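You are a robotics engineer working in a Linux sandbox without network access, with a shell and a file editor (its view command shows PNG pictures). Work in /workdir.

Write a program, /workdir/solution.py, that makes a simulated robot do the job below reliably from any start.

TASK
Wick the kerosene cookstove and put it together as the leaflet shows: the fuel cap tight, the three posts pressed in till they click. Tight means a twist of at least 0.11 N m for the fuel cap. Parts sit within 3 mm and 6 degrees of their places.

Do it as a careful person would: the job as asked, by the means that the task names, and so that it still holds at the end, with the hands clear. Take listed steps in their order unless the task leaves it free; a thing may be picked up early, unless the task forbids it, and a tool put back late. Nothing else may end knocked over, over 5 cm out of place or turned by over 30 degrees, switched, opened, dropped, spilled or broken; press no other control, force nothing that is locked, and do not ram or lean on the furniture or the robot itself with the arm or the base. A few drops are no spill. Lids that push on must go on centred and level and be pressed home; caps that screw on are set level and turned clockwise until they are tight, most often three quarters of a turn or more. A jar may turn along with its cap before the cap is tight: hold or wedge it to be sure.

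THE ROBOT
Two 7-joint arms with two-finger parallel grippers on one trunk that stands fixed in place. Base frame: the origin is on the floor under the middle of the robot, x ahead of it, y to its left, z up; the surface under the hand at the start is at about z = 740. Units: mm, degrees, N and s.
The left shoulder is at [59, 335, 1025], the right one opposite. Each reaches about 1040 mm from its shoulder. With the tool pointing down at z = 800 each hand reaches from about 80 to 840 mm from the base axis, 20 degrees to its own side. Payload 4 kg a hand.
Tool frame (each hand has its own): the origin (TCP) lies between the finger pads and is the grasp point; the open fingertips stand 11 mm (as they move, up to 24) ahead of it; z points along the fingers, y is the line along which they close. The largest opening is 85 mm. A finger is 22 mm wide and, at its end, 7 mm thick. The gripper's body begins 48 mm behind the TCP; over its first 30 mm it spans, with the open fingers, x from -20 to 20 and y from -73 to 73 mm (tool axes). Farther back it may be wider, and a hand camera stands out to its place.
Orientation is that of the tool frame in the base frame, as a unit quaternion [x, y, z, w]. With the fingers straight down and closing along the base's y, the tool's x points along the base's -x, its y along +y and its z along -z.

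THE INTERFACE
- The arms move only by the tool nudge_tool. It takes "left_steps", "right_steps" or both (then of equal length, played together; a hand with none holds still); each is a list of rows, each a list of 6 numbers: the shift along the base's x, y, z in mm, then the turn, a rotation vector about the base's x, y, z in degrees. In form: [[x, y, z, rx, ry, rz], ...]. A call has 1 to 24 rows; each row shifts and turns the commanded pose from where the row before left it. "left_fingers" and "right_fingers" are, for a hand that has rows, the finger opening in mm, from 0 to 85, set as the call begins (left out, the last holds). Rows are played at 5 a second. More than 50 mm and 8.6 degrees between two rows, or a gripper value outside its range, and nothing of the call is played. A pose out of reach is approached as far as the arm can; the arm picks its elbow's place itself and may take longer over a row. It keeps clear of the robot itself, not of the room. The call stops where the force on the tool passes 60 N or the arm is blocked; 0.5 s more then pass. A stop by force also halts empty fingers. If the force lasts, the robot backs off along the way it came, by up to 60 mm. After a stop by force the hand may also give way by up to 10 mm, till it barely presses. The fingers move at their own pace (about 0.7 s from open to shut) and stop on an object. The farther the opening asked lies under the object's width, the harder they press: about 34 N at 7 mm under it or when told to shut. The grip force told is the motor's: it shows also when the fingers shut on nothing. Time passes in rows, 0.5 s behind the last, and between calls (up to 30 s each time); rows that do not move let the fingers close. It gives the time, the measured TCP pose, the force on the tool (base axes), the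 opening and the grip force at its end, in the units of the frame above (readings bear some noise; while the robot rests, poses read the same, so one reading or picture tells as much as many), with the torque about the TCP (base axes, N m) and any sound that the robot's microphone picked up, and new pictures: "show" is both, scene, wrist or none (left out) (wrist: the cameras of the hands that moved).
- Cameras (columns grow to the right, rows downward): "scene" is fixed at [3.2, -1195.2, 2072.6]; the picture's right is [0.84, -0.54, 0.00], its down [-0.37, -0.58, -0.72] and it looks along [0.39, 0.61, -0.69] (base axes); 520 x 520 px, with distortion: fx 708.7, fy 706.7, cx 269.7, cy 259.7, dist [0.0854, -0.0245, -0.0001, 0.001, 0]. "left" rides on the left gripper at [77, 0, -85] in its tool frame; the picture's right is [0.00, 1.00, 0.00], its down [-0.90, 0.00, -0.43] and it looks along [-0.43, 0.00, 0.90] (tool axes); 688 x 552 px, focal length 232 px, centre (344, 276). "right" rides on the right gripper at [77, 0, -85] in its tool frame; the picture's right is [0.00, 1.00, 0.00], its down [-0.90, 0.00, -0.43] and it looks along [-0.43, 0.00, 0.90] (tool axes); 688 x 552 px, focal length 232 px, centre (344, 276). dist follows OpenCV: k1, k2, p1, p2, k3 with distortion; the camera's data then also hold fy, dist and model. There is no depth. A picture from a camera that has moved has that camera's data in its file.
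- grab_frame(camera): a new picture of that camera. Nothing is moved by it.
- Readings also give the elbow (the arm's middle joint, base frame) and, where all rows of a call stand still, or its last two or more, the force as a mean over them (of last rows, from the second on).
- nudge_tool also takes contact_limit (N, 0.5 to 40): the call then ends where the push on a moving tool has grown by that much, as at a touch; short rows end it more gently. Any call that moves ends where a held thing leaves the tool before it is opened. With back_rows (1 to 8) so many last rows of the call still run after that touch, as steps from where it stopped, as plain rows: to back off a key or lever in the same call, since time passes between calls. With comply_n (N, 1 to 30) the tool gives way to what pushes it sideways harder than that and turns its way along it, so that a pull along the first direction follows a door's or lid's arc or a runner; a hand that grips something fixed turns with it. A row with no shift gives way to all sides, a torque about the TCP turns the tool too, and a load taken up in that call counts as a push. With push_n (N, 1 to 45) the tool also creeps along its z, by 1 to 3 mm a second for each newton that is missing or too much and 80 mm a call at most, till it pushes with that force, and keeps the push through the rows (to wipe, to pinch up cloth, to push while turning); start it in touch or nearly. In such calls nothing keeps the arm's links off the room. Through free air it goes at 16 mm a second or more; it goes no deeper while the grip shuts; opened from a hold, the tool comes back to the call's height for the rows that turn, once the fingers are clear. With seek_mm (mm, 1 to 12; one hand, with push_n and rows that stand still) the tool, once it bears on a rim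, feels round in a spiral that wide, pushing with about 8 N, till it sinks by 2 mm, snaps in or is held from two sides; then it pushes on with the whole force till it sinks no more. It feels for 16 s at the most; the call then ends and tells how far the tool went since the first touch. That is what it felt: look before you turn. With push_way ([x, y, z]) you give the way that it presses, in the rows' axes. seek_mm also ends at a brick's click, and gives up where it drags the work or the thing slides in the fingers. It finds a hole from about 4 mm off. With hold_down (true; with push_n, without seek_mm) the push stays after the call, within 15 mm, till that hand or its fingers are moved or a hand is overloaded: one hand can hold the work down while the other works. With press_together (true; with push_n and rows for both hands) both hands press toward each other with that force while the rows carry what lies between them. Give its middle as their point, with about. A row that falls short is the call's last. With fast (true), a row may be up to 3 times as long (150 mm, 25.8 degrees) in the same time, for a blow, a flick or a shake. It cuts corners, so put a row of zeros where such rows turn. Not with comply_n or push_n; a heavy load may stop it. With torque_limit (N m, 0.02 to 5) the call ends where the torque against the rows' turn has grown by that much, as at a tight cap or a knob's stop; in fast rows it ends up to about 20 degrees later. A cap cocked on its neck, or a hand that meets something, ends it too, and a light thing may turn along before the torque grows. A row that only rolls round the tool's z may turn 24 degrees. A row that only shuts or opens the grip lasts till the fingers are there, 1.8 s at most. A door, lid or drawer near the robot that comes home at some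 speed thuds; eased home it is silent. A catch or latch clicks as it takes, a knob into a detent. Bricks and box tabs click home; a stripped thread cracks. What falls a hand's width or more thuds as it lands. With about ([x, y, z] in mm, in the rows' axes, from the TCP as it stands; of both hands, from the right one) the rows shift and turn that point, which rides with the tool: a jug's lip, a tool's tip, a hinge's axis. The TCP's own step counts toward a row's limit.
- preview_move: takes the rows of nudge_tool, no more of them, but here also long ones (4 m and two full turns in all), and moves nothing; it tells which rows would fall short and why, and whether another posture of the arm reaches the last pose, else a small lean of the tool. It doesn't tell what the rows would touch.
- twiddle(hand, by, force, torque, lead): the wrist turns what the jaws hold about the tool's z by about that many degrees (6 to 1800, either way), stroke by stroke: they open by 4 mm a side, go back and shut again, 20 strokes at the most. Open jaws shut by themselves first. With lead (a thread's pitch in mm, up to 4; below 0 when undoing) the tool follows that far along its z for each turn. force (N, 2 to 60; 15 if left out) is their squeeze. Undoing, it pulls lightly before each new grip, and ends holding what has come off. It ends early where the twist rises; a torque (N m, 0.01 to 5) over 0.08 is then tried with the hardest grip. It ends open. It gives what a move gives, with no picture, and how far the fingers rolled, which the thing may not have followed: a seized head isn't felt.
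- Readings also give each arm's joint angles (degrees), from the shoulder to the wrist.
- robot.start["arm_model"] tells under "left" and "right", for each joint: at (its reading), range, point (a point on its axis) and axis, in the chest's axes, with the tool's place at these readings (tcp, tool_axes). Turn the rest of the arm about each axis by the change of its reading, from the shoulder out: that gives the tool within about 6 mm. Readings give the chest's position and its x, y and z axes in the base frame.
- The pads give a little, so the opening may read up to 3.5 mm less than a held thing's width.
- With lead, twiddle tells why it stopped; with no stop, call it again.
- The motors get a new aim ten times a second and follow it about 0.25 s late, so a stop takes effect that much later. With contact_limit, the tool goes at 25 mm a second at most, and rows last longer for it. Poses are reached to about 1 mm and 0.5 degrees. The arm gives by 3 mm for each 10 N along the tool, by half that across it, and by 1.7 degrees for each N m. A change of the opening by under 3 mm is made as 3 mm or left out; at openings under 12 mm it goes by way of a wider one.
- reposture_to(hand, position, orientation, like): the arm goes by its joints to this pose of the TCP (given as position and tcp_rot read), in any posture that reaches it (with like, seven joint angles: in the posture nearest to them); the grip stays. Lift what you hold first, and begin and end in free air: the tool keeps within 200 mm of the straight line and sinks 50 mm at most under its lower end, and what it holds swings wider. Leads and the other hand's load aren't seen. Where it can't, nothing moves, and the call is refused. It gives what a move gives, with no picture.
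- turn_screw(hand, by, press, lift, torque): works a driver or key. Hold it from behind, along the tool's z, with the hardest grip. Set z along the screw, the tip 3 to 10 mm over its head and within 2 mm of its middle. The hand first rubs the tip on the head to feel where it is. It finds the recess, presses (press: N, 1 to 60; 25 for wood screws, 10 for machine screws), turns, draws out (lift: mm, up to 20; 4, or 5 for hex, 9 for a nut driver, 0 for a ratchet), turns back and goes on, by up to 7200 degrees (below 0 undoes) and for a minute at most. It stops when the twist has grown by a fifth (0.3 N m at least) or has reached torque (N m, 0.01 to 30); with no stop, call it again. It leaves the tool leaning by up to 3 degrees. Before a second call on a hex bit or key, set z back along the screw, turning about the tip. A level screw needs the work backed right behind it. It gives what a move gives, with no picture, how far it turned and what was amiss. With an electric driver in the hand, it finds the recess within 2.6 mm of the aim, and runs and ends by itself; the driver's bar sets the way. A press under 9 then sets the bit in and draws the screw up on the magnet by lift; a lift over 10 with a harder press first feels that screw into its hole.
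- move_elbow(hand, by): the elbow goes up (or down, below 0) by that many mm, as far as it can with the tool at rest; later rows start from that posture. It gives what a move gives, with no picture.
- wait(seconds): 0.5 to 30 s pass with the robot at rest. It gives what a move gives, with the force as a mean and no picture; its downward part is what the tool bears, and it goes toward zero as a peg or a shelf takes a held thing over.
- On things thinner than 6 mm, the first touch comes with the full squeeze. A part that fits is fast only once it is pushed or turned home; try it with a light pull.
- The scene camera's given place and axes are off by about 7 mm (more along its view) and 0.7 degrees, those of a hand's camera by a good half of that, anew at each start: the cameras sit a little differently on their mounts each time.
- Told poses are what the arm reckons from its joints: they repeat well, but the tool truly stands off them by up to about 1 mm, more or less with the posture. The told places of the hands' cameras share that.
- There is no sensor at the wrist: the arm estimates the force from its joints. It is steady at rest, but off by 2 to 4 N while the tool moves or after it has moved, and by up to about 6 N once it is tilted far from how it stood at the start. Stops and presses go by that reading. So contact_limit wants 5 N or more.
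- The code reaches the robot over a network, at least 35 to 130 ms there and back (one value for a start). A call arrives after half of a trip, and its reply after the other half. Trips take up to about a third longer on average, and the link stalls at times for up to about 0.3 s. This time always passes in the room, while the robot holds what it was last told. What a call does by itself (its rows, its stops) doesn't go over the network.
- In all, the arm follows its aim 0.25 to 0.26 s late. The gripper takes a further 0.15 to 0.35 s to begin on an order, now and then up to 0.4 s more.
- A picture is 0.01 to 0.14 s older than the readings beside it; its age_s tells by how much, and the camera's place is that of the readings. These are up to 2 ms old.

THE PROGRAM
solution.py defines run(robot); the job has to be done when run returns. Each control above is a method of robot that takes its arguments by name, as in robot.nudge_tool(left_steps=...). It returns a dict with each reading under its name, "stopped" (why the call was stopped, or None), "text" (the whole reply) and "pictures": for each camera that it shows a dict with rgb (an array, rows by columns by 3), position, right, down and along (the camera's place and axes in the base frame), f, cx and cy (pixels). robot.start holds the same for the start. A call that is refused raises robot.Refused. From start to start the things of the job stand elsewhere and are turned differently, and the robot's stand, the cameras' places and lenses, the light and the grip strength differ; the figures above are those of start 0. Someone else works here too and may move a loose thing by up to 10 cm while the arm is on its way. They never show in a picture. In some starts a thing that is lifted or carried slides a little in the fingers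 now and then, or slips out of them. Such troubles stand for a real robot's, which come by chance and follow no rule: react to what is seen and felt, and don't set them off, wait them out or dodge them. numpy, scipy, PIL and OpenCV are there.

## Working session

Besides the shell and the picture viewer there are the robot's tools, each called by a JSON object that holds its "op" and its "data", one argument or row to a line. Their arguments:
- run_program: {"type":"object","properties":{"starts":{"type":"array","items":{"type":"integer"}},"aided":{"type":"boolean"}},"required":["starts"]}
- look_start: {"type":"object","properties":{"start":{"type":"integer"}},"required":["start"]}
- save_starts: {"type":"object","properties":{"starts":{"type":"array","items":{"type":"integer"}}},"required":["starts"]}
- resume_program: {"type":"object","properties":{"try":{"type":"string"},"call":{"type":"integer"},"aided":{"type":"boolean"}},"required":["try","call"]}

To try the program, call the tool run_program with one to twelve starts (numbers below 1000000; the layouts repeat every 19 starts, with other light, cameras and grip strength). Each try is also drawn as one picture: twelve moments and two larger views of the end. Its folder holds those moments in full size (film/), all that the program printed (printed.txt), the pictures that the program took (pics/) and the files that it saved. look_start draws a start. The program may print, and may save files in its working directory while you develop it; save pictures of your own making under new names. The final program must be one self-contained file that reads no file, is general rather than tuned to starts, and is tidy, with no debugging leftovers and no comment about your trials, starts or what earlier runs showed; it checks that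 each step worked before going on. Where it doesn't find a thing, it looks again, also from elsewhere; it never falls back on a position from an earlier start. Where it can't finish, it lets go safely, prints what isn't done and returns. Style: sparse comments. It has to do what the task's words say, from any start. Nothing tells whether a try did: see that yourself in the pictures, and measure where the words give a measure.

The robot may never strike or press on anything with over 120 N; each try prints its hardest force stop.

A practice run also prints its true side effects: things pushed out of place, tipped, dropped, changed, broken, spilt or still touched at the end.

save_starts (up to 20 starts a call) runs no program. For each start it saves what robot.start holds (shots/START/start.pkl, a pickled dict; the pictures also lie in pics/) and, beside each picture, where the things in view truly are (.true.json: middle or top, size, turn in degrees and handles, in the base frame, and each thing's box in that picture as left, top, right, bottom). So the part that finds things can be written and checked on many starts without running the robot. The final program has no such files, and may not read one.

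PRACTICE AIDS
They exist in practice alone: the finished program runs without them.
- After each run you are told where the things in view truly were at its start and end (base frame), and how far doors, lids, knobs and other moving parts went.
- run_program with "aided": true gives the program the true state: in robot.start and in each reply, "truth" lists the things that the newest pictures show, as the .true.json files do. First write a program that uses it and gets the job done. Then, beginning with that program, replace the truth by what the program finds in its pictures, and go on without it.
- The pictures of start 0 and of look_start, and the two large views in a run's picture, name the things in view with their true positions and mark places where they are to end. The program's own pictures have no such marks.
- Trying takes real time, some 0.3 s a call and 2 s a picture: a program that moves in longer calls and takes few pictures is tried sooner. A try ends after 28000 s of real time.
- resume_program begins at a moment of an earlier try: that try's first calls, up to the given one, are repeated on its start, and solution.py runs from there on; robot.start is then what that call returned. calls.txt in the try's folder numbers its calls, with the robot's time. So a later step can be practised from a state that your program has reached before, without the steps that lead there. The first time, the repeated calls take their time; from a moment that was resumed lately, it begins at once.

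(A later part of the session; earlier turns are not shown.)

```bash
cd /workdir && ls && wc -l src/*.py && cat x_drop.py && cat build.sh
```

```text
build.sh
c9.pkl
c9l.pkl
c9r.pkl
calls.sh
ed.py
fit0.py
fit1.py
geo.py
kin.py
lg.sh
lib0.py
lib1.py
m.py
mont.py
mounts.pkl
o0.txt
o1.txt
off.py
p2.py
pics
prof.py
runs
shots
solution.py
src
src_v3
start0
t1.py
t10.py
t11.py
t12.py
t13.py
t14.py
t15.py
t16.py
t2.py
t3.py
t4.py
t5.py
t6.py
t7.py
t8.py
t9.py
tr.py
v
vw.py
x_cap.py
x_drop.py
x_hdr.py
x_press.py
x_survey.py
  272 src/a_geom.py
  195 src/b_view.py
  173 src/c_find.py
  184 src/d_arm.py
  134 src/e_bench.py
  148 src/f_plan.py
  424 src/g_job.py
   17 src/h_run.py
   40 src/z_dev.py
 1587 total


_pick = Job.pick; _DROPS = {CAP: 1, WICK: 2, NARROW: 1, SPREADER: 1, WIDE: 1, CASING: 1, POST: 1, RING: 1}
def _droppick(self, thing, move):
    _pick(self, thing, move); arm = move.arm; sh = thing.shape
    if _DROPS[sh] and (sh not in HOLDERS or is_level(thing.pose)):
        _DROPS[sh] -= 1; rng = np.random.default_rng(int(abs(arm.pose.p.sum()) * 10))
        arm.follow(arm.aim + UP * rng.uniform(30, 70))
        arm.follow((arm.aim + polar(rng.uniform(5, 20) if sh in HOLDERS else 3, rng.uniform(0, 360))).turned(polar(4, rng.uniform(0, 360)), arm.pose.p))
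        arm.load = None; arm.grip(move.grasp.opening); arm.follow(arm.aim + UP * 60); dev('DROP', sh.name)
        raise Slipped(f'DROP {sh.name}', sh, arm.pose.p)
Job.pick = _droppick
def run(robot):
    job = Job(robot); job.survey()
    for seat in STEPS:
        try: job.do(seat)
        except Hopeless as e: print('HOPELESS', e)
    job.let_go(); job.park(*job.arms)
FIRST_PUSH = 8
#!/bin/bash
# build.sh [extra dev files]; no args = final
cd /workdir
if [ $# -eq 0 ]; then cat src/[a-y]_*.py > solution.py; else cat src/[a-y]_*.py src/z_dev.py $(for f in "$@"; do [ -f $f ] && echo $f; done) > solution.py; fi
python -c "import ast;ast.parse(open('solution.py').read())" && wc -l solution.py
```

```bash
cd /workdir && cat src/g_job.py
```

```text
# ---------------------------------------------------------------- the job

# A seat's place on the stove, how deep its part goes in, and how far short of that it may come to bear.
Seat = namedtuple("Seat", "shape place depth slack")
STEPS = ([Seat(CAP, NECK - UP * 5, 6, 3.5)]
         + [Seat(WICK, (*TUBES[k, :2], TANK_TOP), 35, 15) for k in (0, 7, 1, 6, 2, 5, 3, 4)]
         + [Seat(NARROW, UP * PLATE_TOP, 28, 3.2), Seat(SPREADER, UP * (PLATE_TOP + 63), 8, 3.5),
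            Seat(WIDE, UP * PLATE_TOP, 75, 3.2), Seat(CASING, UP * PLATE_TOP, 82, 3.2)]
         + [Seat(POST, (*socket[:2], TANK_TOP), 18, 12) for socket in SOCKETS]
         + [Seat(RING, UP * (TANK_TOP + POST_SHOULDER), 12, 5)])
SEARCH_ORDER = (CASING, RING, WIDE, NARROW, SPREADER, CAP, WICK, POST)
HOPS = [np.zeros(3), *polar(2, [0, 180, 60, 240, 120, 300]), *polar(4, [0, 180, 45, 225, 90, 270, 135, 315])]
# How far a part may slide along and turn about the tool's axes in the fingers.
PLAY = {CAP: (1.5, 0.3, 2, 0, 0, 0), SPREADER: (1.5, 0.3, 2, 0, 0, 0), NARROW: (3, 0.7, 3, 0, 3, 0),
        **dict.fromkeys((WIDE, CASING, RING), (3, 0.7, 3, 3, 3, 0))}
TOUCH, FIRST_PUSH = 7.0, 24.0


def is_tight(twists):
    """Asks for well over the 0.11 N m of the task, since the twist is only estimated from the joints."""
    return sum(twist > 0.28 for twist in twists[-5:]) >= 3


class Job:
    def __init__(self, robot):
        self.rig = Rig(robot)
        self.arms = tuple(self.rig.arms.values())
        self.bench, self.last_seen, self.failed, self.stove_checked = None, {}, [], False
        self.stoves = {}  # the stove's pose as each arm reckons it

    def planner(self, thing):
        return Planner(self.bench, self.arms, thing, self.failed)

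    # -------- getting about

    def travel(self, arm, goal, fingers=None):
        """Goes straight up, over everything, and straight down to goal."""
        if goal is not self.bench.parking[arm.side]:
            self.park(*(other for other in self.arms if other is not arm))
        riding, ceiling = riding_points(arm.opening, arm.load), self.bench.ceiling()

        def clear(tool):
            if not arm.load:
                return tool
            return raised(tool, riding, self.bench.ceiling(tool(arm.load.pose.p), arm.load.shape.radius + ELBOW_ROOM))

        start = clear(arm.pose)
        if not arm.at(arm.aloft(start, ceiling), 3, 2):
            arm.follow(start, arm.aloft(start, ceiling))
        arm.fly(clear(goal), ceiling, fingers)
        if not arm.at(goal, 1, 0.5):
            arm.follow(clear(goal), goal)

    def park(self, *arms):
        for arm in arms:
            if not arm.at(self.bench.parking[arm.side], 15, 8):
                self.travel(arm, self.bench.parking[arm.side])

    # -------- looking

    def find_stove(self, arm, middle):
        """Looks down on where the stove seems to be, then from further back and from the sides."""
        for shift in ((0, 0, 0), (-120, 0, 0), (-80, 150, 0), (-80, -150, 0)):
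            burner = Pose(middle + shift + UP * PLATE_TOP, tool_axes(arm.heading_to(middle), 25))
            arm.fly(back(burner, 230), 0)
            views = [arm.view()]
            found = fit_stove(spot_stove(views)[0], views)
            if found.support > 0.25:
                return Pose((*found.pose.p[:2], BOARD_Z), found.pose.R)
        raise Hopeless("the stove is not to be seen")

    def survey(self):
        """Finds the stove, calibrates both hand cameras on it and finds the parts."""
        pictures = self.rig.reading["pictures"]
        middle, _ = spot_stove([View(pictures["scene"])] + [View(pictures[arm.side], arm) for arm in self.arms])
        for arm in self.arms:
            arm.raise_elbow()
        self.arms[1].fly(parking("right", middle), 0)
        stove, views = self.find_stove(self.arms[0], middle), []
        for arm in self.arms:
            burner, close = Pose(stove.p + UP * PLATE_TOP, tool_axes(arm.heading_to(stove.p), 25)), []
            for distance, roll in ((230, 0), (230, 80), (115, 80), (115, -80), (115, 0)):
                arm.fly(back(burner, distance) @ spin(roll), 0)
                close.append(arm.view())
            self.stoves[arm] = stove = calibrate(arm, stove, close)
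            dev('cal', arm.side, fmt(stove), np.round([support(STOVE, stove, [v])[0] for v in close], 2))
            arm.follow(arm.pose + UP * 100)
            views += close[:1] + self.sweep(arm, self.survey_spots(arm))
            arm.fly(parking(arm.side, stove.p), 0)
        self.bench = Bench(stove, views)
        edges = EdgeMap(views, stove.p[:2] + (-330, -600), stove.p[:2] + (300, 560))
        for shape in SEARCH_ORDER:
            self.bench.search(shape, edges)
        for shape in SEARCH_ORDER:
            self.look_for(shape)

    def survey_spots(self, arm):
        spots = np.array([(-30, -200, 0), (-30, -400, 0), (-200, -400, 0), (-200, -200, 0)])
        return self.stoves[arm].p + spots * MIRROR[arm.side]

    def sweep(self, arm, spots, height=1050):
        views = []
        for x, y, _ in spots:
            arm.fly(Pose((x, y, height), tool_axes(0, np.interp(x, (450, 650), (12, 22)))), 0, 85)
            views.append(arm.view())
        return views

    def look_for(self, shape):
        """Searches for missing parts of the shape round where one was last seen, then everywhere."""
        stove = self.bench.stove.pose.p
        rounds = [self.last_seen.get(shape, stove) + (-30, 0, 0) + polar(75, [45, 135, 225, 315])]
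        rounds += [self.survey_spots(arm) for arm in self.arms]
        rounds += [stove + polar(150, [80, 180, 280]) + (-100, 0, 0)]
        for spots in rounds:
            if not self.bench.missing(shape):
                return
            spots = np.clip(spots, (400, stove[1] - 520, 0), (stove[0] + 110, stove[1] + 420, 0))
            middle = spots.mean(0)
            arm = self.arms[int(middle[1] < stove[1])]
            self.travel(arm, Pose((*spots[0, :2], 1020), tool_axes(0, 22)), 85)
            self.bench.search(shape, EdgeMap(self.sweep(arm, spots, 1020), middle[:2] - 260, middle[:2] + 260))

    def look_again(self, thing, view):
        """Refines the thing's pose from close by; forgets a thing that is not where it was."""
        upright = is_level(thing.pose)
        shape = STANDS[thing.shape] if upright and thing.shape in STANDS else thing.shape
        view.screens = self.bench.screens(thing.middle, but=thing)
        found = refit(shape, thing.pose, [view] + ([] if upright else thing.views))
        share = support(shape, found.pose, [view])[0]
        dev('again', shape.name, f'{share:.2f}', (found.pose.p - thing.pose.p).round(1), versus(thing.shape, found.pose))
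        if shape is thing.shape:
            there = share > 0.3 and colour_fits(shape, found.pose, [view])
        else:
            there = is_filled(HOLDERS[thing.shape], thing.pose, [view])
        if not there:
            self.bench.forget(thing)
            raise Trouble(f"the {thing.shape.name} is not where it was")
        # A standing post mirrors its surroundings, so that one view places it worse than several did.
        if shape is not STANDS[POST]:
            thing.pose = found.pose

    def check_load(self, arm, view):
        """Measures how the part lies in the fingers. Rods hang straight, and the camera sees them end on."""
        shape, pose, _ = arm.load
        tool = arm.pose
        dev('load', shape.name, 'nominal', versus(shape, tool @ pose))
        if shape in PLAY:
            view.screens = self.bench.screens(tool(pose.p))
            found = fit_shaken(shape, tool @ pose, view, PLAY[shape], tool.R, tool(UP * (tip_reach(arm.opening) - 6)))
            dev('  fit', f'{found.support:.2f}/{found.count}', versus(shape, found.pose))
            if found.support > 0.42:
                arm.load = arm.load._replace(pose=tool.inv @ found.pose)

    def check_stove(self, arm, view):
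        """Makes sure that the stove under the held part stands where it stood; else finds it anew."""
        stove = self.stoves[arm]
        view.screens = self.bench.screens(stove.p) + [(arm.load.shape, arm.pose @ arm.load.pose)]
        found = fit(STOVE, stove, [view], (2, 2, 0, 0, 0, 0), (4, 3, 2, 1.5))
        dev('stove', f'{found.support:.2f}/{found.count}', (found.pose.p - stove.p).round(1))
        checked, self.stove_checked = self.stove_checked, False
        hidden = found.count < 25 or angle(view.camera.p - stove(UP * PLATE_TOP), UP) > 55
        if checked or hidden or found.support > 0.3 and norm(found.pose.p - stove.p) < 2.5:
            return
        self.let_go()
        self.travel(arm, Pose(stove.p + (-70, 0, 280), tool_axes(arm.heading_to(stove.p), 25)), 85)
        view = arm.view()
        rough = Pose(spot_stove([view])[0], stove.R)
        view.screens = [(thing.shape, rough @ stove.inv @ thing.pose) for thing in self.bench.things if thing.fitted]
        found = best_fit(STOVE, [rough @ spin(a) for a in range(-45, 46, 15)], [view], (9, 9, 0, 0, 0, 9))
        if found.support < 0.25:
            raise Hopeless("the stove is no longer to be seen")
        if norm(found.pose(NECK) - stove(NECK)) > 2:
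            change = found.pose @ stove.inv
            self.stoves = {other: change @ pose for other, pose in self.stoves.items()}
            for thing in self.bench.things:
                if thing.fitted or thing is self.bench.stove:
                    thing.pose = change @ thing.pose
        self.stove_checked = True
        raise Trouble("the stove did not show at its place")

    def sits(self, thing, view):
        """Whether the picture shows the part in its seat."""
        view.screens = self.bench.screens(thing.middle, but=thing)
        if thing.shape is WICK:
            return is_plugged(thing.pose(UP * (TUBES[0, 2] - TANK_TOP)), [view])
        found = fit(thing.shape, thing.pose, [view], (2, 2, 2, 2, 2, 0), (4, 3, 2, 1.5))
        off = found.pose(thing.shape.middle) - thing.middle
        dev('seated', f'{found.support:.2f}/{found.count}', off.round(1), round(found.pose.tilt, 1), versus(thing.shape, thing.pose))
        return found.support > 0.33 and norm(off * (1, 1, 0.6)) < 3 and found.pose.tilt < 4

    def check_seat(self, arm, thing):
        """Looks at a part that was let go, if need be twice. One that sits askew is loose again."""
        if self.sits(thing, arm.view()):
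            return
        arm.follow(arm.aloft(back(arm.pose + UP * 20, 35), 0))
        view = arm.view()
        if self.sits(thing, view):
            return
        found = fit_shaken(thing.shape, thing.pose + UP * 4, view, (5, 5, 5, 7, 7, 0), np.eye(3), thing.middle)
        self.last_seen[thing.shape] = thing.middle
        thing.pose, thing.fitted = found.pose, False
        if thing.shape is WICK or found.support < 0.42:
            self.bench.things.remove(thing)
        raise Trouble(f"the {thing.shape.name} does not sit in its place")

    # -------- handling

    def pick(self, thing, move):
        arm, grasp = move.arm, move.grasp
        hold = thing.pose.inv @ move.pick @ grasp.pose
        self.last_seen[thing.shape] = thing.middle
        self.travel(arm, back(thing.pose @ hold), grasp.opening)
        self.look_again(thing, arm.view())
        tool = thing.pose @ hold
        arm.follow(back(tool, LOOK_BACK - 8))
        if arm.follow(tool, stride=4, contact_limit=TOUCH) or arm.at(tool, 2.5, 2):
            arm.settle(tool)
            arm.grip(0)
        if arm.opening < 1 or abs(arm.opening - grasp.width) > 3:
            self.bench.forget(thing)
            self.withdraw(arm, grasp.opening)
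            raise Trouble(f"the fingers missed the {thing.shape.name}")
        self.bench.things.remove(thing)
        arm.load = Load(thing.shape, grasp.pose.inv, grasp)

    def withdraw(self, arm, opening):
        arm.load = None
        arm.grip(opening)
        arm.follow(arm.aim + UP * 25, stride=10)
        arm.follow(arm.aim + UP * 40)

    def lower(self, arm, pose, seat):
        """Brings the held part down to pose; where it bears on a rim, it hops round till it goes in."""
        tool, height = pose @ arm.load.pose.inv, seat.depth + 4
        ahead = spin(bearing(np.cross(tool.R[:, 1], UP)))
        for hop in HOPS:
            goal = tool + ahead(hop)
            if arm.follow(goal + UP * height, stride=3, contact_limit=TOUCH):
                arm.settle(goal + UP * height)
                if height < 40 or arm.follow(goal + UP * 12, stride=3.5, contact_limit=TOUCH):
                    arm.follow(goal - UP * 3, stride=2, contact_limit=TOUCH)
            height = arm.pose.p[2] - tool.p[2]
            dev('lower', seat.shape.name, hop.round(1), (arm.pose.p - tool.p).round(1))
            if height < seat.slack:
                return
            height += 4
            arm.follow(arm.pose + UP * 5)
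        raise Trouble(f"the {seat.shape.name} does not go in")

    def push_straight(self, arm, tool, force):
        """Pushes down till it clicks or the force is reached. The arm yields aslant, so each step steers it back."""
        for _ in range(14):
            if "snap" in self.rig.sounds or arm.read("ft_force")[2] > force or arm.pose.p[2] < tool.p[2] - 6:
                break
            if not arm.play([(*(tool.p - arm.pose.p)[:2], -3.5, *rotvec(tool.R @ arm.pose.R.T))]):
                break
        arm.follow(arm.pose)
        return "snap" in self.rig.sounds

    def press_post(self, arm, pose):
        """Presses the held post home; one that asks for more than the grip's friction, by its shoulder."""
        grasp = arm.load.grasp
        if self.push_straight(arm, pose @ grasp.pose, FIRST_PUSH):
            return
        arm.load = None
        for shift in (0, 1, -1):
            tool = pose @ on_shoulder(grasp).pose @ Pose(Y * shift)
            arm.grip(released(grasp))
            arm.follow(tool + UP * 4)
            arm.grip(8)
            arm.follow(tool, stride=2)
            arm.grip(0)
            if self.push_straight(arm, tool, 40):
                return
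        self.withdraw(arm, grasp.opening)
        self.bench.things.append(Thing(POST, pose))
        raise Hopeless("a post does not click")

    def screw_cap(self, cap):
        """Turns the cap in short strokes, which keep the fingers off the burner plate, till it bears the twist."""
        def tool(arm, roll):
            return self.stoves[arm] @ Pose(NECK + UP * (tip_reach(30) - 4), tool_axes(roll, 0))

        arm = min(self.arms, key=lambda arm: strain(arm.side, back(tool(arm, 0))))

        def regrip():
            arm.grip(37)
            arm.follow(tool(arm, 40))
            arm.settle(tool(arm, 40))
            arm.grip(0)
            if abs(arm.opening - 30) > 3:
                self.withdraw(arm, 37)
                self.bench.things.remove(cap)
                raise Trouble("the fuel cap is not on its neck")

        self.travel(arm, back(tool(arm, 0), 30), 42)
        arm.follow(tool(arm, 0), stride=4, contact_limit=TOUCH)
        idle, twists = [0.0], []
        for _ in range(24):
            regrip()
            if arm.play([(0, 0, -0.2, 0, 0, -13.3)] * 6, torque_limit=0.42) and arm.read("ft_torque")[2] < 0.25:
                idle.append(arm.read("ft_torque")[2])
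                continue
            # A stop by torque turns the cap back a little, so the last bit goes in measured steps.
            regrip()
            twists = []
            while len(twists) < 26 and not is_tight(twists):
                arm.play([(0, 0, 0, 0, 0, -3), np.zeros(6), np.zeros(6)])
                twists.append(arm.read("ft_torque")[2] - np.median(idle))
            dev('twists', len(idle), np.round(idle, 2), np.round(twists, 2))
            if is_tight(twists):
                break
        self.withdraw(arm, 37)
        home = self.stoves[arm] @ Pose(NECK - UP * 12)
        found = fit(CAP, home, [arm.view()], (0.5, 0.5, 4, 0, 0, 0), (4, 3, 2, 1.5))
        dev('cap', f'{found.support:.2f}', (found.pose.p - home.p).round(1), versus(CAP, found.pose))
        cap.pose = home
        if not is_tight(twists) or found.support > 0.35 and found.pose.p[2] > home.p[2] + 4:
            raise Hopeless("the fuel cap does not screw down tight")

    def install(self, thing, move, seat):
        arm, shape = move.arm, thing.shape
        self.pick(thing, move)
        pose = self.stoves[arm] @ self.bench.stove.pose.inv @ move.put
        self.travel(arm, (pose + UP * (seat.depth + 18)) @ move.grasp.pose)
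        view = arm.view()
        self.check_load(arm, view)
        self.check_stove(arm, view)
        self.rig.sounds = ""
        self.lower(arm, pose, seat)
        if shape is POST:
            self.press_post(arm, pose)
        self.withdraw(arm, released(move.grasp))
        fitted = Thing(shape, pose, fitted=True)
        self.bench.things.append(fitted)
        if shape is not POST:
            self.check_seat(arm, fitted)
        if shape is CAP:
            self.screw_cap(fitted)

    def rests_for(self, thing):
        """Where the thing may be stood: a rod in a holder, anything else on a free spot."""
        if thing.shape in HOLDERS:
            return [holder.pose for holder in self.bench.empty_holders(thing.shape)]
        return [Pose(spot) for spot in self.bench.free_spots(thing)]

    def shift(self, thing, move):
        self.pick(thing, move)
        self.put_down(move.arm, move.put)

    def put_down(self, arm, pose):
        shape, _, grasp = arm.load
        depth = HOLDERS[shape].height if shape in HOLDERS else 0
        self.travel(arm, pose @ grasp.pose + UP * (depth + 25))
        self.check_load(arm, arm.view())
        self.lower(arm, pose, Seat(shape, None, depth + 4, 12))
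        self.bench.things.append(Thing(shape, pose))
        self.withdraw(arm, grasp.opening)

    def detour(self, thing, target):
        """The thing to shift first and its move: this one to a better pose, or a neighbour out of the way."""
        def better_pose():
            planner = self.planner(thing)
            may_lie = thing.pose.tilt > 60 and 90 in RESTS[thing.shape]
            return planner.move(self.rests_for(thing)) or may_lie and planner.laying(target)

        move = better_pose()
        if move:
            return thing, move
        loose = [other for other in self.bench.things if other.shape in GRASPS and other.shape not in HOLDERS
                 and not other.fitted and other is not thing]
        for other in sorted(loose, key=lambda other: norm(other.middle - thing.middle))[:3]:
            self.bench.things.remove(other)
            helps = better_pose()
            self.bench.things.append(other)
            move = helps and self.planner(other).move(self.rests_for(other))
            if move:
                return other, move
        self.bench.forget(thing)
        raise Trouble(f"the {thing.shape.name} is out of reach")

    def do(self, seat):
        """Gets one part into its seat."""
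        shape = seat.shape
        for _ in range(10):
            move, target = None, self.bench.stove.pose @ Pose(seat.place)
            try:
                self.let_go()
                self.look_for(shape)
                if not self.bench.all(shape):
                    raise Hopeless(f"the {shape.name} is not to be found")
                thing = min(self.bench.all(shape), key=lambda thing: thing.pose.p[0] + norm(thing.pose.p - target.p))
                move = self.planner(thing).move([target])
                dev('plan', shape.name, move and (move.arm.side, round(float(move.cost), 1), round(180 - move.grasp.pose.tilt)))
                if move:
                    return self.install(thing, move, seat)
                thing, move = self.detour(thing, target)
                dev('detour', thing.shape.name, move.arm.side, round(float(move.cost), 1), fmt(move.put))
                self.shift(thing, move)
            except Trouble as trouble:
                print(f"{trouble}; trying again")
                self.failed += [move] if move else []
                if isinstance(trouble, Slipped):
                    self.last_seen[trouble.shape] = trouble.place
        raise Hopeless(f"the {shape.name} is not in its place")

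    def let_go(self):
        """Sets down whatever a hand still holds: neatly if it can, else just as it is held."""
        for arm in (arm for arm in self.arms if arm.load):
            thing = Thing(arm.load.shape, arm.pose @ arm.load.pose)
            put = self.planner(thing).putting(arm, self.rests_for(thing))
            with suppress(Trouble):
                if put:
                    self.put_down(arm, put)
            if arm.load:
                spot, opening = self.bench.free_spots(thing)[0], arm.load.grasp.opening
                tool = arm.pose + (spot - thing.middle) * (1, 1, 0)
                tool = raised(tool - UP * 1000, riding_points(arm.opening, arm.load), spot[2])
                self.travel(arm, tool + UP * 25)
                arm.follow(tool, stride=3, contact_limit=TOUCH)
                self.last_seen[thing.shape] = spot
                self.withdraw(arm, opening)
```

{"op": "run_program", "data": {
  "starts": [60,64,70],
  "aided": true
}}

```text
start 60: the program ran to its end; ended at 1705 s after 985 calls; force stops 0; side effects: none; picture: runs/019_start60/film.png
truly, at the start (base frame, mm): cotton wick middle [545.0, 55.0, 781.0], turned -90.0 degrees; cotton wick middle [545.0, 103.0, 781.0], turned -90.0 degrees; cotton wick middle [545.0, 151.0, 781.0], turned -90.0 degrees; cotton wick middle [545.0, 199.0, 781.0], turned -90.0 degrees; cotton wick middle [497.0, 55.0, 781.0], turned -90.0 degrees; cotton wick middle [497.0, 103.0, 781.0], turned -90.0 degrees; cotton wick middle [497.0, 151.0, 781.0], turned -90.0 degrees; cotton wick middle [497.0, 199.0, 781.0], turned -90.0 degrees; narrow flame sleeve middle [482.0, -464.0, 787.0], turned 114.0 degrees; flame spreader middle [571.0, -401.0, 764.0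], turned -180.0 degrees; wide flame sleeve middle [774.0, -443.0, 793.0], turned -101.0 degrees; burner casing middle [728.0, -305.0, 799.0], turned -90.0 degrees; pot ring middle [685.0, 150.0, 764.0], turned -90.0 degrees; fuel cap middle [545.0, -556.0, 749.0], turned 100.0 degrees; stove post middle [515.0, -270.0, 820.0], turned -90.0 degrees; stove post middle [515.0, -330.0, 820.0], turned -90.0 degrees
truly, at the end (base frame, mm): cotton wick middle [651.0, -84.0, 841.0], turned -179.0 degrees; flame spreader middle [625.0, -109.0, 917.0], turned 27.0 degrees; wide flame sleeve middle [625.0, -110.0, 883.0], turned -24.0 degrees; burner casing middle [625.0, -110.0, 889.0], turned -49.0 degrees; pot ring middle [625.0, -109.0, 949.0], turned -90.0 degrees; fuel cap middle [535.0, -110.0, 834.0], turned 73.0 degrees; stove post middle [708.0, -110.0, 881.0], turned -40.0 degrees; stove post middle [583.0, -38.0, 881.0], turned 177.0 degrees; stove post middle [583.0, -182.0, 881.0], turned -30.0 degrees
DROP fuel cap; trying again
DROP wick; trying again
DROP wick; trying again
the wick is out of reach; trying again
the wick is out of reach; trying again
the wick is out of reach; trying again
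the wick is out of reach; trying again
the wick is out of reach; trying again
the wick is out of reach; trying again
the wick is out of reach; trying again
the wick is out of reach; trying again
the wick is out of reach; trying again
the wick is out of reach; trying again
the wick is out of reach; trying again
HOPELESS the wick is not to be found
DROP narrow flame sleeve; trying again
DROP flame spreader; trying again
DROP wide flame sleeve; trying again
DROP burner casing; trying again
DROP stove post; trying again
the pot ring is not where it was; trying again
DROP pot ring; trying again

start 64: the program ran to its end; ended at 2312 s after 1446 calls; force stops 0; side effects: none; picture: runs/019_start64/film.png
truly, at the start (base frame, mm): cotton wick middle [545.0, 155.0, 781.0], turned -90.0 degrees; cotton wick middle [545.0, 203.0, 781.0], turned -90.0 degrees; cotton wick middle [545.0, 251.0, 781.0], turned -90.0 degrees; cotton wick middle [545.0, 299.0, 781.0], turned -90.0 degrees; cotton wick middle [497.0, 155.0, 781.0], turned -90.0 degrees; cotton wick middle [497.0, 203.0, 781.0], turned -90.0 degrees; cotton wick middle [497.0, 251.0, 781.0], turned -90.0 degrees; cotton wick middle [497.0, 299.0, 781.0], turned -90.0 degrees; narrow flame sleeve middle [612.0, -374.0, 787.0], turned -3.0 degrees; flame spreader middle [488.0, -367.0, 764.0], turned -42.0 degrees; wide flame sleeve middle [772.0, -357.0, 793.0], turned -115.0 degrees; burner casing middle [728.0, -205.0, 799.0], turned -90.0 degrees; pot ring middle [730.0, 318.0, 764.0], turned 87.0 degrees; fuel cap middle [459.0, -193.0, 756.0], turned -178.0 degrees; stove post middle [515.0, -170.0, 820.0], turned -90.0 degrees; stove post middle [515.0, -230.0, 820.0], turned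 -90.0 degrees
truly, at the end (base frame, mm): cotton wick middle [563.0, 155.0, 781.0], turned -123.0 degrees; cotton wick middle [600.0, -35.0, 841.0], turned -59.0 degrees; cotton wick middle [497.0, 146.0, 803.0], turned -121.0 degrees; flame spreader middle [625.0, -11.0, 917.0], turned -136.0 degrees; wide flame sleeve middle [624.0, -10.0, 883.0], turned -71.0 degrees; burner casing middle [625.0, -9.0, 889.0], turned -53.0 degrees; pot ring middle [625.0, -10.0, 949.0], turned 30.0 degrees; fuel cap middle [535.0, -10.0, 839.0], turned -35.0 degrees; stove post middle [583.0, 62.0, 881.0], turned -119.0 degrees; stove post middle [708.0, -10.0, 881.0], turned -25.0 degrees; stove post middle [583.0, -82.0, 881.0], turned -131.0 degrees
DROP fuel cap; trying again
DROP wick; trying again
the wick is not where it was; trying again
DROP wick; trying again
the wick is not where it was; trying again
the wick is out of reach; trying again
the wick is out of reach; trying again
the wick is out of reach; trying again
the wick is out of reach; trying again
the wick is out of reach; trying again
the wick is out of reach; trying again
the wick is out of reach; trying again
the wick is out of reach; trying again
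the wick is out of reach; trying again
the wick is out of reach; trying again
HOPELESS the wick is not to be found
HOPELESS the wick is not to be found
DROP narrow flame sleeve; trying again
the narrow flame sleeve is not where it was; trying again
DROP flame spreader; trying again
the flame spreader slipped out of the hand; trying again
DROP wide flame sleeve; trying again
DROP burner casing; trying again
DROP stove post; trying again
DROP pot ring; trying again

start 70: the program ran to its end; ended at 2424 s after 1549 calls; force stops 0; side effects: none; picture: runs/019_start70/film.png
truly, at the start (base frame, mm): cotton wick middle [545.0, 55.0, 781.0], turned -90.0 degrees; cotton wick middle [545.0, 103.0, 781.0], turned -90.0 degrees; cotton wick middle [545.0, 151.0, 781.0], turned -90.0 degrees; cotton wick middle [545.0, 199.0, 781.0], turned -90.0 degrees; cotton wick middle [497.0, 55.0, 781.0], turned -90.0 degrees; cotton wick middle [497.0, 103.0, 781.0], turned -90.0 degrees; cotton wick middle [497.0, 151.0, 781.0], turned -90.0 degrees; cotton wick middle [497.0, 199.0, 781.0], turned -90.0 degrees; narrow flame sleeve middle [413.0, -152.0, 767.0], turned 95.0 degrees; flame spreader middle [603.0, -281.0, 764.0], turned 128.0 degrees; wide flame sleeve middle [734.0, -470.0, 793.0], turned 94.0 degrees; burner casing middle [728.0, -305.0, 799.0], turned -90.0 degrees; pot ring middle [703.0, 248.0, 764.0], turned 118.0 degrees; fuel cap middle [653.0, -497.0, 761.0], turned -114.0 degrees; stove post middle [515.0, -270.0, 820.0], turned -90.0 degrees; stove post middle [515.0, -330.0, 820.0], turned -90.0 degrees
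truly, at the end (base frame, mm): cotton wick middle [591.0, 36.0, 756.0], turned -116.0 degrees; cotton wick middle [650.0, -136.0, 841.0], turned -144.0 degrees; cotton wick middle [514.0, 43.0, 781.0], turned -89.0 degrees; narrow flame sleeve middle [624.0, -110.0, 877.0], turned -102.0 degrees; flame spreader middle [575.0, -324.0, 766.0], turned 164.0 degrees; wide flame sleeve middle [625.0, -110.0, 883.0], turned 169.0 degrees; burner casing middle [626.0, -110.0, 889.0], turned 2.0 degrees; pot ring middle [624.0, -111.0, 949.0], turned 150.0 degrees; fuel cap middle [535.0, -110.0, 834.0], turned 3.0 degrees; stove post middle [708.0, -110.0, 881.0], turned -94.0 degrees; stove post middle [583.0, -182.0, 881.0], turned -29.0 degrees
DROP fuel cap; trying again
DROP wick; trying again
DROP wick; trying again
the wick is out of reach; trying again
the wick is out of reach; trying again
the wick is out of reach; trying again
the wick is out of reach; trying again
the wick is out of reach; trying again
the wick is out of reach; trying again
the wick is out of reach; trying again
the wick is out of reach; trying again
the wick is out of reach; trying again
the wick is out of reach; trying again
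the wick is out of reach; trying again
the wick is out of reach; trying again
HOPELESS the wick is not to be found
the wick is out of reach; trying again
HOPELESS the wick is not to be found
DROP narrow flame sleeve; trying again
DROP flame spreader; trying again
the flame spreader does not go in; trying again
the flame spreader is out of reach; trying again
the flame spreader is out of reach; trying again
HOPELESS the flame spreader is not to be found
DROP wide flame sleeve; trying again
DROP burner casing; trying again
the burner casing slipped out of the hand; trying again
DROP stove post; trying again
DROP pot ring; trying again
```

```bash
cd /workdir && cat src/a_geom.py src/e_bench.py
```

```text
"""Wicks and assembles the kerosene cookstove in the leaflet's order. Units: mm, degrees, N."""
from collections import namedtuple
from contextlib import suppress
from functools import cached_property

import cv2
import numpy as np
from scipy.ndimage import gaussian_filter1d
from scipy.spatial import cKDTree
from scipy.spatial.transform import Rotation

X, Y, UP = np.eye(3)
SIDES = ("left", "right")


class Trouble(Exception):
    """A step did not come off."""


class Slipped(Trouble):
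    """A part has left the fingers."""

    def __init__(self, message, shape, place):
        super().__init__(message)
        self.shape, self.place = shape, place


class Hopeless(Exception):
    """Trying again would not help."""


# ---------------------------------------------------------------- geometry

def norm(v):
    return np.linalg.norm(v, axis=-1)


def unit(v):
    v = np.asarray(v, float)
    return v / (norm(v)[..., None] + 1e-12)


def turn(rotvec):
    return cv2.Rodrigues(np.radians(np.asarray(rotvec, float)))[0]


def rotvec(R):
    return np.degrees(Rotation.from_matrix(R).as_rotvec())


def polar(radius, angle, z=0.0):
    a = np.radians(angle)
    return np.stack(np.broadcast_arrays(radius * np.cos(a), radius * np.sin(a), z), -1)


def bearing(v):
    return np.degrees(np.arctan2(v[1], v[0]))


def angle(a, b):
    return np.degrees(np.arccos(np.clip(unit(a) @ unit(b), -1, 1)))


def grid(low, high, cell):
    return np.stack(np.meshgrid(*(np.arange(a, b + 1e-6, cell) for a, b in zip(low, high)), indexing="ij"), -1)


def tool_axes(heading, tilt):
    """Fingers down, leaning by tilt toward heading, with the camera on the upper side."""
    return turn(UP * heading) @ turn(-Y * tilt) @ np.diag([1.0, -1.0, -1.0])


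class Pose:
    def __init__(self, p=(0, 0, 0), R=np.eye(3)):
        self.p, self.R = np.array(p, float), R

    def __call__(self, points):
        return np.asarray(points, float) @ self.R.T + self.p

    def __matmul__(self, other):
        return Pose(self(other.p), self.R @ other.R)

    def __add__(self, shift):
        return Pose(self.p + shift, self.R)

    def __sub__(self, shift):
        return Pose(self.p - shift, self.R)

    @property
    def inv(self):
        return Pose(-self.p @ self.R, self.R.T)

    @property
    def axis(self):
        return self.R[:, 2]

    @property
    def tilt(self):
        return angle(self.axis, UP)

    def turned(self, rotation, about):
        Q = turn(rotation)
        return Pose(about + Q @ (self.p - about), Q @ self.R)

    def toward(self, other, share):
        Q = turn(share * rotvec(other.R @ self.R.T))
        return Pose(self.p + share * (other.p - self.p), Q @ self.R)


def spin(degrees):
    return Pose(R=turn(UP * degrees))


def along(foot, axis):
    """A pose with its origin at foot and its z along axis."""
    hinge = np.cross(UP, axis)
    return Pose(foot, turn(angle(axis, UP) * (unit(hinge) if norm(hinge) > 1e-6 else X)))


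# ---------------------------------------------------------------- the hand

def tip_reach(opening):
    """How far the fingertips stand ahead of the TCP."""
    return np.sqrt(57.15 ** 2 - (opening / 2 - 4.9) ** 2) - 33.1


def hand_boxes(opening):
    """The hand as boxes (x0, x1, y0, y1, z0, z1) in the tool frame, fingers first."""
    g, tip = opening / 2, tip_reach(opening)
    finger = [(-11, 11, g, g + 7.5, tip - 38, tip), (-7.5, 7.5, g, g + 13.5, tip - 44, tip - 6.5),
              (-14, 14, g + 1, g + 15, tip - 44, tip - 37)]
    levels = np.linspace(tip - 42, -66 - 0.5 * g, 4)
    inner, outer = np.array([0.85, 0.5, 0.15]) * g, np.linspace(g + 30, 63 + 0.22 * g, 4)
    for k in range(3):
        half = 16 + 2 * k
        finger.append((-half, half, inner[k], max(outer[k:k + 2]), levels[k + 1], levels[k]))
    boxes = [b for x0, x1, y0, y1, z0, z1 in finger
             for b in ((x0, x1, y0, y1, z0, z1), (x0, x1, -y1, -y0, z0, z1))]
    return np.array(boxes + [(-16, 16, -30, 30, -100, -50), (-20, 20, -68, 68, -98, -64),
                             (-58, 40, -40, 40, -145, -82), (40, 104, -20, 20, -128, -76),
                             (-46, 84, -50, 50, -168, -138), (-47, 47, -47, 47, -350, -145)], float)


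def box_corners(box):
    return np.stack(np.meshgrid(box[:2], box[2:4], box[4:]), -1).reshape(-1, 3)


def hand_points(opening):
    return np.concatenate([box_corners(box) for box in hand_boxes(opening)])


# ---------------------------------------------------------------- the parts

def circle(radius, z, centre=(0, 0, 0)):
    a = np.linspace(0, 360, int(np.clip(radius * 1.6, 14, 64)), endpoint=False)
    return polar(radius, a, z) + centre, polar(1, a + 90)


def line(a, b, spacing=4.0):
    a, b = np.array(a, float), np.array(b, float)
    n = int(np.clip(norm(b - a) / spacing, 3, 16))
    return a + np.outer((np.arange(n) + 0.5) / n, b - a), np.tile(unit(b - a), (n, 1))


def joined(edges):
    return tuple(np.concatenate(column) for column in zip(*edges))


class Shape:
    """A body turned about z from a profile of (radius, z) corners, plus any other edges and bulk."""

    def __init__(self, name, profile, rims=None, edges=(), bulk=()):
        self.name = name
        profile = np.array(profile, float)
        self.faces = list(zip(profile[:-1], profile[1:]))
        self.edges = joined([circle(r, z) for r, z in (profile if rims is None else rims) if r] + list(edges))
        skin = list(bulk)
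        for a, b in self.faces:
            for r, z in np.linspace(a, b, int(norm(b - a) / 5) + 2):
                skin.append(polar(r, np.linspace(0, 360, int(r * 1.2) + 4, endpoint=False), z))
        self.skin = np.concatenate(skin)
        self.radius, self.height = profile[:, 0].max(), self.skin[:, 2].max()
        self.middle = UP * self.height / 2

    def outline(self, eye):
        """Points and tangents of the edges that show from eye, all in the shape's own frame."""
        edges = [self.edges]
        for (r0, z0), (r1, z1) in self.faces:
            if r0 == r1 and z1 - z0 > 9 and norm(eye[:2]) > 1.15 * r0:
                half = np.degrees(np.arccos(r0 / norm(eye[:2])))
                edges += [line(polar(r0, a, z0), polar(r0, a, z1)) for a in bearing(eye) + np.array([half, -half])]
        points, tangents = joined(edges)
        seen = ~self.hides(points, eye)
        return points[seen], tangents[seen]

    def hides(self, points, eye):
        d = eye - points
        near = 1.0 / norm(d)
        hidden = np.zeros(len(points), bool)
        (x, y, z), (dx, dy, dz) = points.T, d.T
        with np.errstate(all="ignore"):
            for (r0, z0), (r1, z1) in self.faces:
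                if z0 == z1:
                    t = (z0 - z) / dz
                    r = np.hypot(x + t * dx, y + t * dy)
                    hidden |= (t > near) & (t < 1) & (r > min(r0, r1)) & (r < max(r0, r1))
                    continue
                k = (r1 - r0) / (z1 - z0)
                r = r0 + k * (z - z0)
                a = dx * dx + dy * dy - (k * dz) ** 2
                b = x * dx + y * dy - r * k * dz
                root = np.sqrt(b * b - a * (x * x + y * y - r * r))
                for t in ((-b - root) / a, (-b + root) / a):
                    hidden |= (t > near) & (t < 1) & (np.abs(z + t * dz - (z0 + z1) / 2) < abs(z1 - z0) / 2)
        return hidden


TABLE_Z, BOARD_Z = 740.0, 752.0
# The stove's frame: its origin lies on the board under the burner, the filler neck toward -x.
TUBES = polar(36, np.arange(8) * 45, 95)
SOCKETS = polar(83, np.arange(3) * 120, 78.3)
NECK = np.array([-90, 0, 85.0])
TANK_TOP, PLATE_TOP, POST_SHOULDER = 60.0, 90.0, 124.0
LUGS = (60, 180, 300)


def pegs(tops, radius):
    return [polar(radius, np.arange(0, 360, 30), -d) + top for top in tops for d in range(0, 20, 4)]


def lug_edges():
    corners = [(38, -3.5, 24), (96, -3.5, 24), (96, 3.5, 24), (38, 3.5, 24), (38, -3.5, 24)]
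    return [line(*spin(a)([p, q]), 7) for a in LUGS for p, q in zip(corners, corners[1:])]


def lug_bulk():
    return [spin(a)(grid((38, -3.5, 3), (96, 3.5, 24), 3.5).reshape(-1, 3)) for a in LUGS]


STOVE = Shape("stove", [(112, 8), (112, 50), (104, 60), (43, 60), (43, 87), (62.2, 87), (62.2, 90.2), (56, 90.2),
                        (53, 95), (50, 95), (48, 90), (26, 90), (21.1, 99.4), (0, 99.4)],
              rims=[(62.2, 90.2), (21.1, 99.4)],
              edges=[circle(r, 0, c) for c in SOCKETS for r in (5.9, 9.5)] + [circle(11.1, 0, NECK)],
              bulk=pegs(SOCKETS, 9.5) + pegs([NECK], 11) + pegs(TUBES, 6.5)
              + [polar(np.arange(60, 125, 4), -60, 74), *pegs([polar(122, -60, 88)], 10)])
CAP = Shape("fuel cap", [(0, 15), (11.5, 15), (11.5, 0), (14.7, 0), (14.7, 18), (0, 18)],
            rims=[(11.5, 0), (14.7, 0), (14.7, 18)])
WICK = Shape("wick", [(0, 0), (3, 0), (4, 2.5), (4, 55.5), (3, 58), (0, 58)], rims=[(3.4, 0.5), (3.4, 57.5)])
NARROW = Shape("narrow flame sleeve", [(26.3, 0), (26.3, 70)])
SPREADER = Shape("flame spreader", [(0, 0), (22, 0), (25, 7), (29.6, 7), (29.6, 9), (7, 9), (7, 25), (0, 25)],
                 rims=[(22, 0), (29.6, 8.6), (7, 25)])
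WIDE = Shape("wide flame sleeve", [(44.5, 0), (44.5, 82)])
CASING = Shape("burner casing", [(56.4, 0), (56.4, 94.3)])
POST = Shape("stove post", [(0, 0), (3.3, 0), (4.5, 3), (4.5, 17), (6.5, 17), (6.5, 124), (3.5, 124), (3.5, 131),
                            (1.8, 136), (0, 136)], rims=[(3.5, 0.5), (6.5, 17), (6.5, 124), (2, 135.5)])
RING = Shape("pot ring", [(65, 0), (98.5, 0), (98.5, 4), (65, 4), (65, 0)], rims=[(65, 2.3), (98.5, 4)],
             edges=lug_edges() + [circle(4.8, 4, c) for c in SOCKETS * (1, 1, 0)], bulk=lug_bulk())
REVERSIBLE = (WICK, NARROW, WIDE, CASING)
HOLDERS = {WICK: Shape("wick holder", [(14, 0), (14, 23), (5.5, 23)]),
           POST: Shape("post holder", [(14, 0), (14, 16), (6, 16)])}
BOARD_HALF, BOARD_AHEAD = np.array([160, 400.0]), 5.0
BOARD_CORNERS = np.c_[BOARD_HALF * [(1, 1), (-1, 1), (-1, -1), (1, -1), (1, 1)], np.zeros(5)]
# The board's bulk takes in the leaflet that leans behind it and the walls beside and behind it.
BOARD = Shape("board", [(1, 0)], edges=[line(a, b) for a, b in zip(BOARD_CORNERS, BOARD_CORNERS[1:])], rims=[],
              bulk=[np.linspace(a, b, 260) for a, b in zip(BOARD_CORNERS, BOARD_CORNERS[1:])]
              + [np.linspace((164, y, -12), (290, y, 260), 30) for y in np.linspace(-212, 212, 44)]
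              + [grid(low, high, 25).reshape(-1, 3) for low, high in (((-600, 605, 0), (365, 605, 750)),
                                                                      ((365, -700, 0), (365, 605, 500)))])
STANDS = {WICK: Shape("wick in its holder", [(14, 0), (14, 23), (4, 23), (4, 56), (0, 58)],
                      rims=[(14, 0), (14, 23), (3.6, 57.5)]),
          POST: Shape("post in its holder", [(14, 0), (14, 16), (6.5, 16), (6.5, 124), (3.5, 124), (3.5, 133), (0, 136)],
                      rims=[(14, 0), (14, 16), (6.5, 124), (3, 134)])}


# ---------------------------------------------------------------- what is where

HEADROOM = 25.0
COUNTS = {WICK: len(TUBES), POST: len(SOCKETS)}


def parking(side, stove):
    return Pose((470, stove[1] + (400 if side == "left" else -500), 1100), tool_axes(0, 12))


class Thing:
    def __init__(self, shape, pose, views=(), fitted=False):
        self.shape, self.pose, self.views, self.fitted = shape, pose, list(views), fitted

    @property
    def middle(self):
        return self.pose(self.shape.middle)

    @property
    def points(self):
        return self.pose(self.shape.skin)


class Bench:
    """The stove, the board and all parts that have been found. A part that is lost or held has no place here."""

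    def __init__(self, stove, views):
        self.stove = Thing(STOVE, stove)
        self.board = Thing(BOARD, fit(BOARD, Pose(stove(X * BOARD_AHEAD)), views, (5, 5, 0, 0, 0, 1)).pose)
        self.things, self.phantoms = [self.stove], []
        self.parking = {side: parking(side, stove.p) for side in SIDES}

    def all(self, shape, fitted=False):
        return [thing for thing in self.things if thing.shape is shape and thing.fitted == fitted]

    def missing(self, shape):
        return COUNTS.get(shape, 1) - sum(thing.shape is shape for thing in self.things)

    def forget(self, thing):
        """Drops a thing that turned out not to be at its place."""
        self.things.remove(thing)
        self.phantoms.append(thing)

    def add(self, thing):
        """Takes in a thing that seems to show, unless the same sight has misled twice."""
        alike = sum(other.shape is thing.shape and norm(other.middle - thing.middle) < 12 for other in self.phantoms)
        if alike < 2:
            self.things.append(thing)
        return alike < 2

    def ceiling(self, place=np.zeros(3), radius=np.inf, but=None):
        """The height over which a hand may travel, everywhere or just round one place."""
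        points = np.concatenate([thing.points for thing in self.things if thing is not but])
        return points[norm(points[:, :2] - place[:2]) < radius, 2].max(initial=BOARD_Z) + HEADROOM

    def floor(self, points):
        on_board = (np.abs(self.board.pose.inv(points)[..., :2]) < BOARD_HALF).all(-1)
        return np.where(on_board, BOARD_Z, TABLE_Z)

    def cloud(self, but=None):
        return np.concatenate([thing.points for thing in self.things + [self.board] if thing is not but])

    def screens(self, point, but=None):
        return [(thing.shape, thing.pose) for thing in self.things
                if thing is not but and norm((thing.middle - point)[:2]) < 170]

    def room(self, places):
        """How far each place lies, in plan, from every thing and from the leaflet and walls."""
        points = self.cloud()
        return cKDTree(points[np.abs(points[:, 2] - BOARD_Z) > 0.01, :2]).query(places[..., :2])[0]

    def free_spots(self, thing):
        """A few level places with room for the thing and a hand, handy to both the thing and the robot."""
        spots = self.board.pose(grid((-280, -460, 0), (100, 420, 0), 20).reshape(-1, 3))
        spots[:, 2] = self.floor(spots)
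        rim = spots[:, None] + polar(thing.shape.radius + 15, np.arange(0, 360, 45))
        room = self.room(spots) - thing.shape.radius
        usable = (self.floor(rim) == spots[:, 2:]).all(1) & (room > 35) & (spots[:, 0] > 430)
        cost = norm(spots - thing.middle) / 3 + np.abs(spots[:, 0] - 520) - np.minimum(room, 140)
        chosen = []
        for spot in spots[usable][np.argsort(cost[usable])]:
            if len(chosen) < 4 and all(norm(spot - other) > 110 for other in chosen):
                chosen.append(spot)
        return chosen

    def rests_freely(self, shape, pose):
        """Whether the pose stands on the floor, outside all known things."""
        points = pose(shape.skin)
        gap = np.percentile(points[:, 2] - self.floor(points), 1)
        others = cKDTree(np.concatenate([thing.points for thing in self.things]))
        return -4 < gap < 7 and np.mean(others.query(points[::3])[0] < 4) < 0.08

    def sightings(self, shape, count, edges):
        """The poses in which the shape shows in the edge map, with their views, the clearest first."""
        standing = shape in STANDS.values()
        allowed = np.kron(self.room(edges.places[::2, ::2]) > min(8, shape.radius / 3), np.ones((2, 2), bool))
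        allowed = allowed[:edges.places.shape[0], :edges.places.shape[1]]
        rests, found = resting(shape, (BOARD_Z,) if standing else (TABLE_Z, BOARD_Z)), []
        for poses in edges.peaks(shape, rests, allowed, 2 * count + 2):
            views = nearest(edges.views, poses[0](shape.middle))
            for view in views:
                view.screens = self.screens(poses[0].p)
            fits = [f for f in (refit(shape, pose, views) for pose in poses) if self.rests_freely(shape, f.pose)]
            best = max(fits, key=lambda f: f.evidence + 0.04 * f.count * is_level(f.pose), default=None)
            if best and colour_fits(shape, best.pose, views):
                found.append((best, views))
        found.sort(key=lambda pair: -pair[0].support)
        dev('search', shape.name, np.round([f.support for f, _ in found], 2))
        return [(best.pose, views) for best, views in found if best.support > (0.28 if standing else 0.38)]

    def empty_holders(self, rod):
        return [holder for holder in self.all(HOLDERS[rod])
                if all(norm(thing.pose.p - holder.pose.p) > 10 for thing in self.all(rod))]

    def search_holders(self, rod, edges):
        """Adds the missing rods that stand in a holder, be it a known one or not."""
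        for holder in self.empty_holders(rod):
            views = [view for view in nearest(edges.views, holder.middle, 3) if view.shows(holder.middle)]
            if self.missing(rod) and views and is_filled(holder.shape, holder.pose, views):
                self.add(Thing(rod, holder.pose))
        unseen = min(self.missing(rod), COUNTS[rod] - len(self.all(HOLDERS[rod])))
        for pose, _ in self.sightings(STANDS[rod], unseen, edges) if unseen > 0 else ():
            if self.missing(rod) and self.rests_freely(STANDS[rod], pose) and self.add(Thing(rod, pose)):
                self.things.append(Thing(HOLDERS[rod], pose))

    def search(self, shape, edges):
        """Adds the missing parts of this shape that show in the edge map."""
        if shape in HOLDERS:
            self.search_holders(shape, edges)
        for pose, views in self.sightings(shape, self.missing(shape), edges) if self.missing(shape) else ():
            if self.missing(shape) and self.rests_freely(shape, pose):
                self.add(Thing(shape, pose, views))
```

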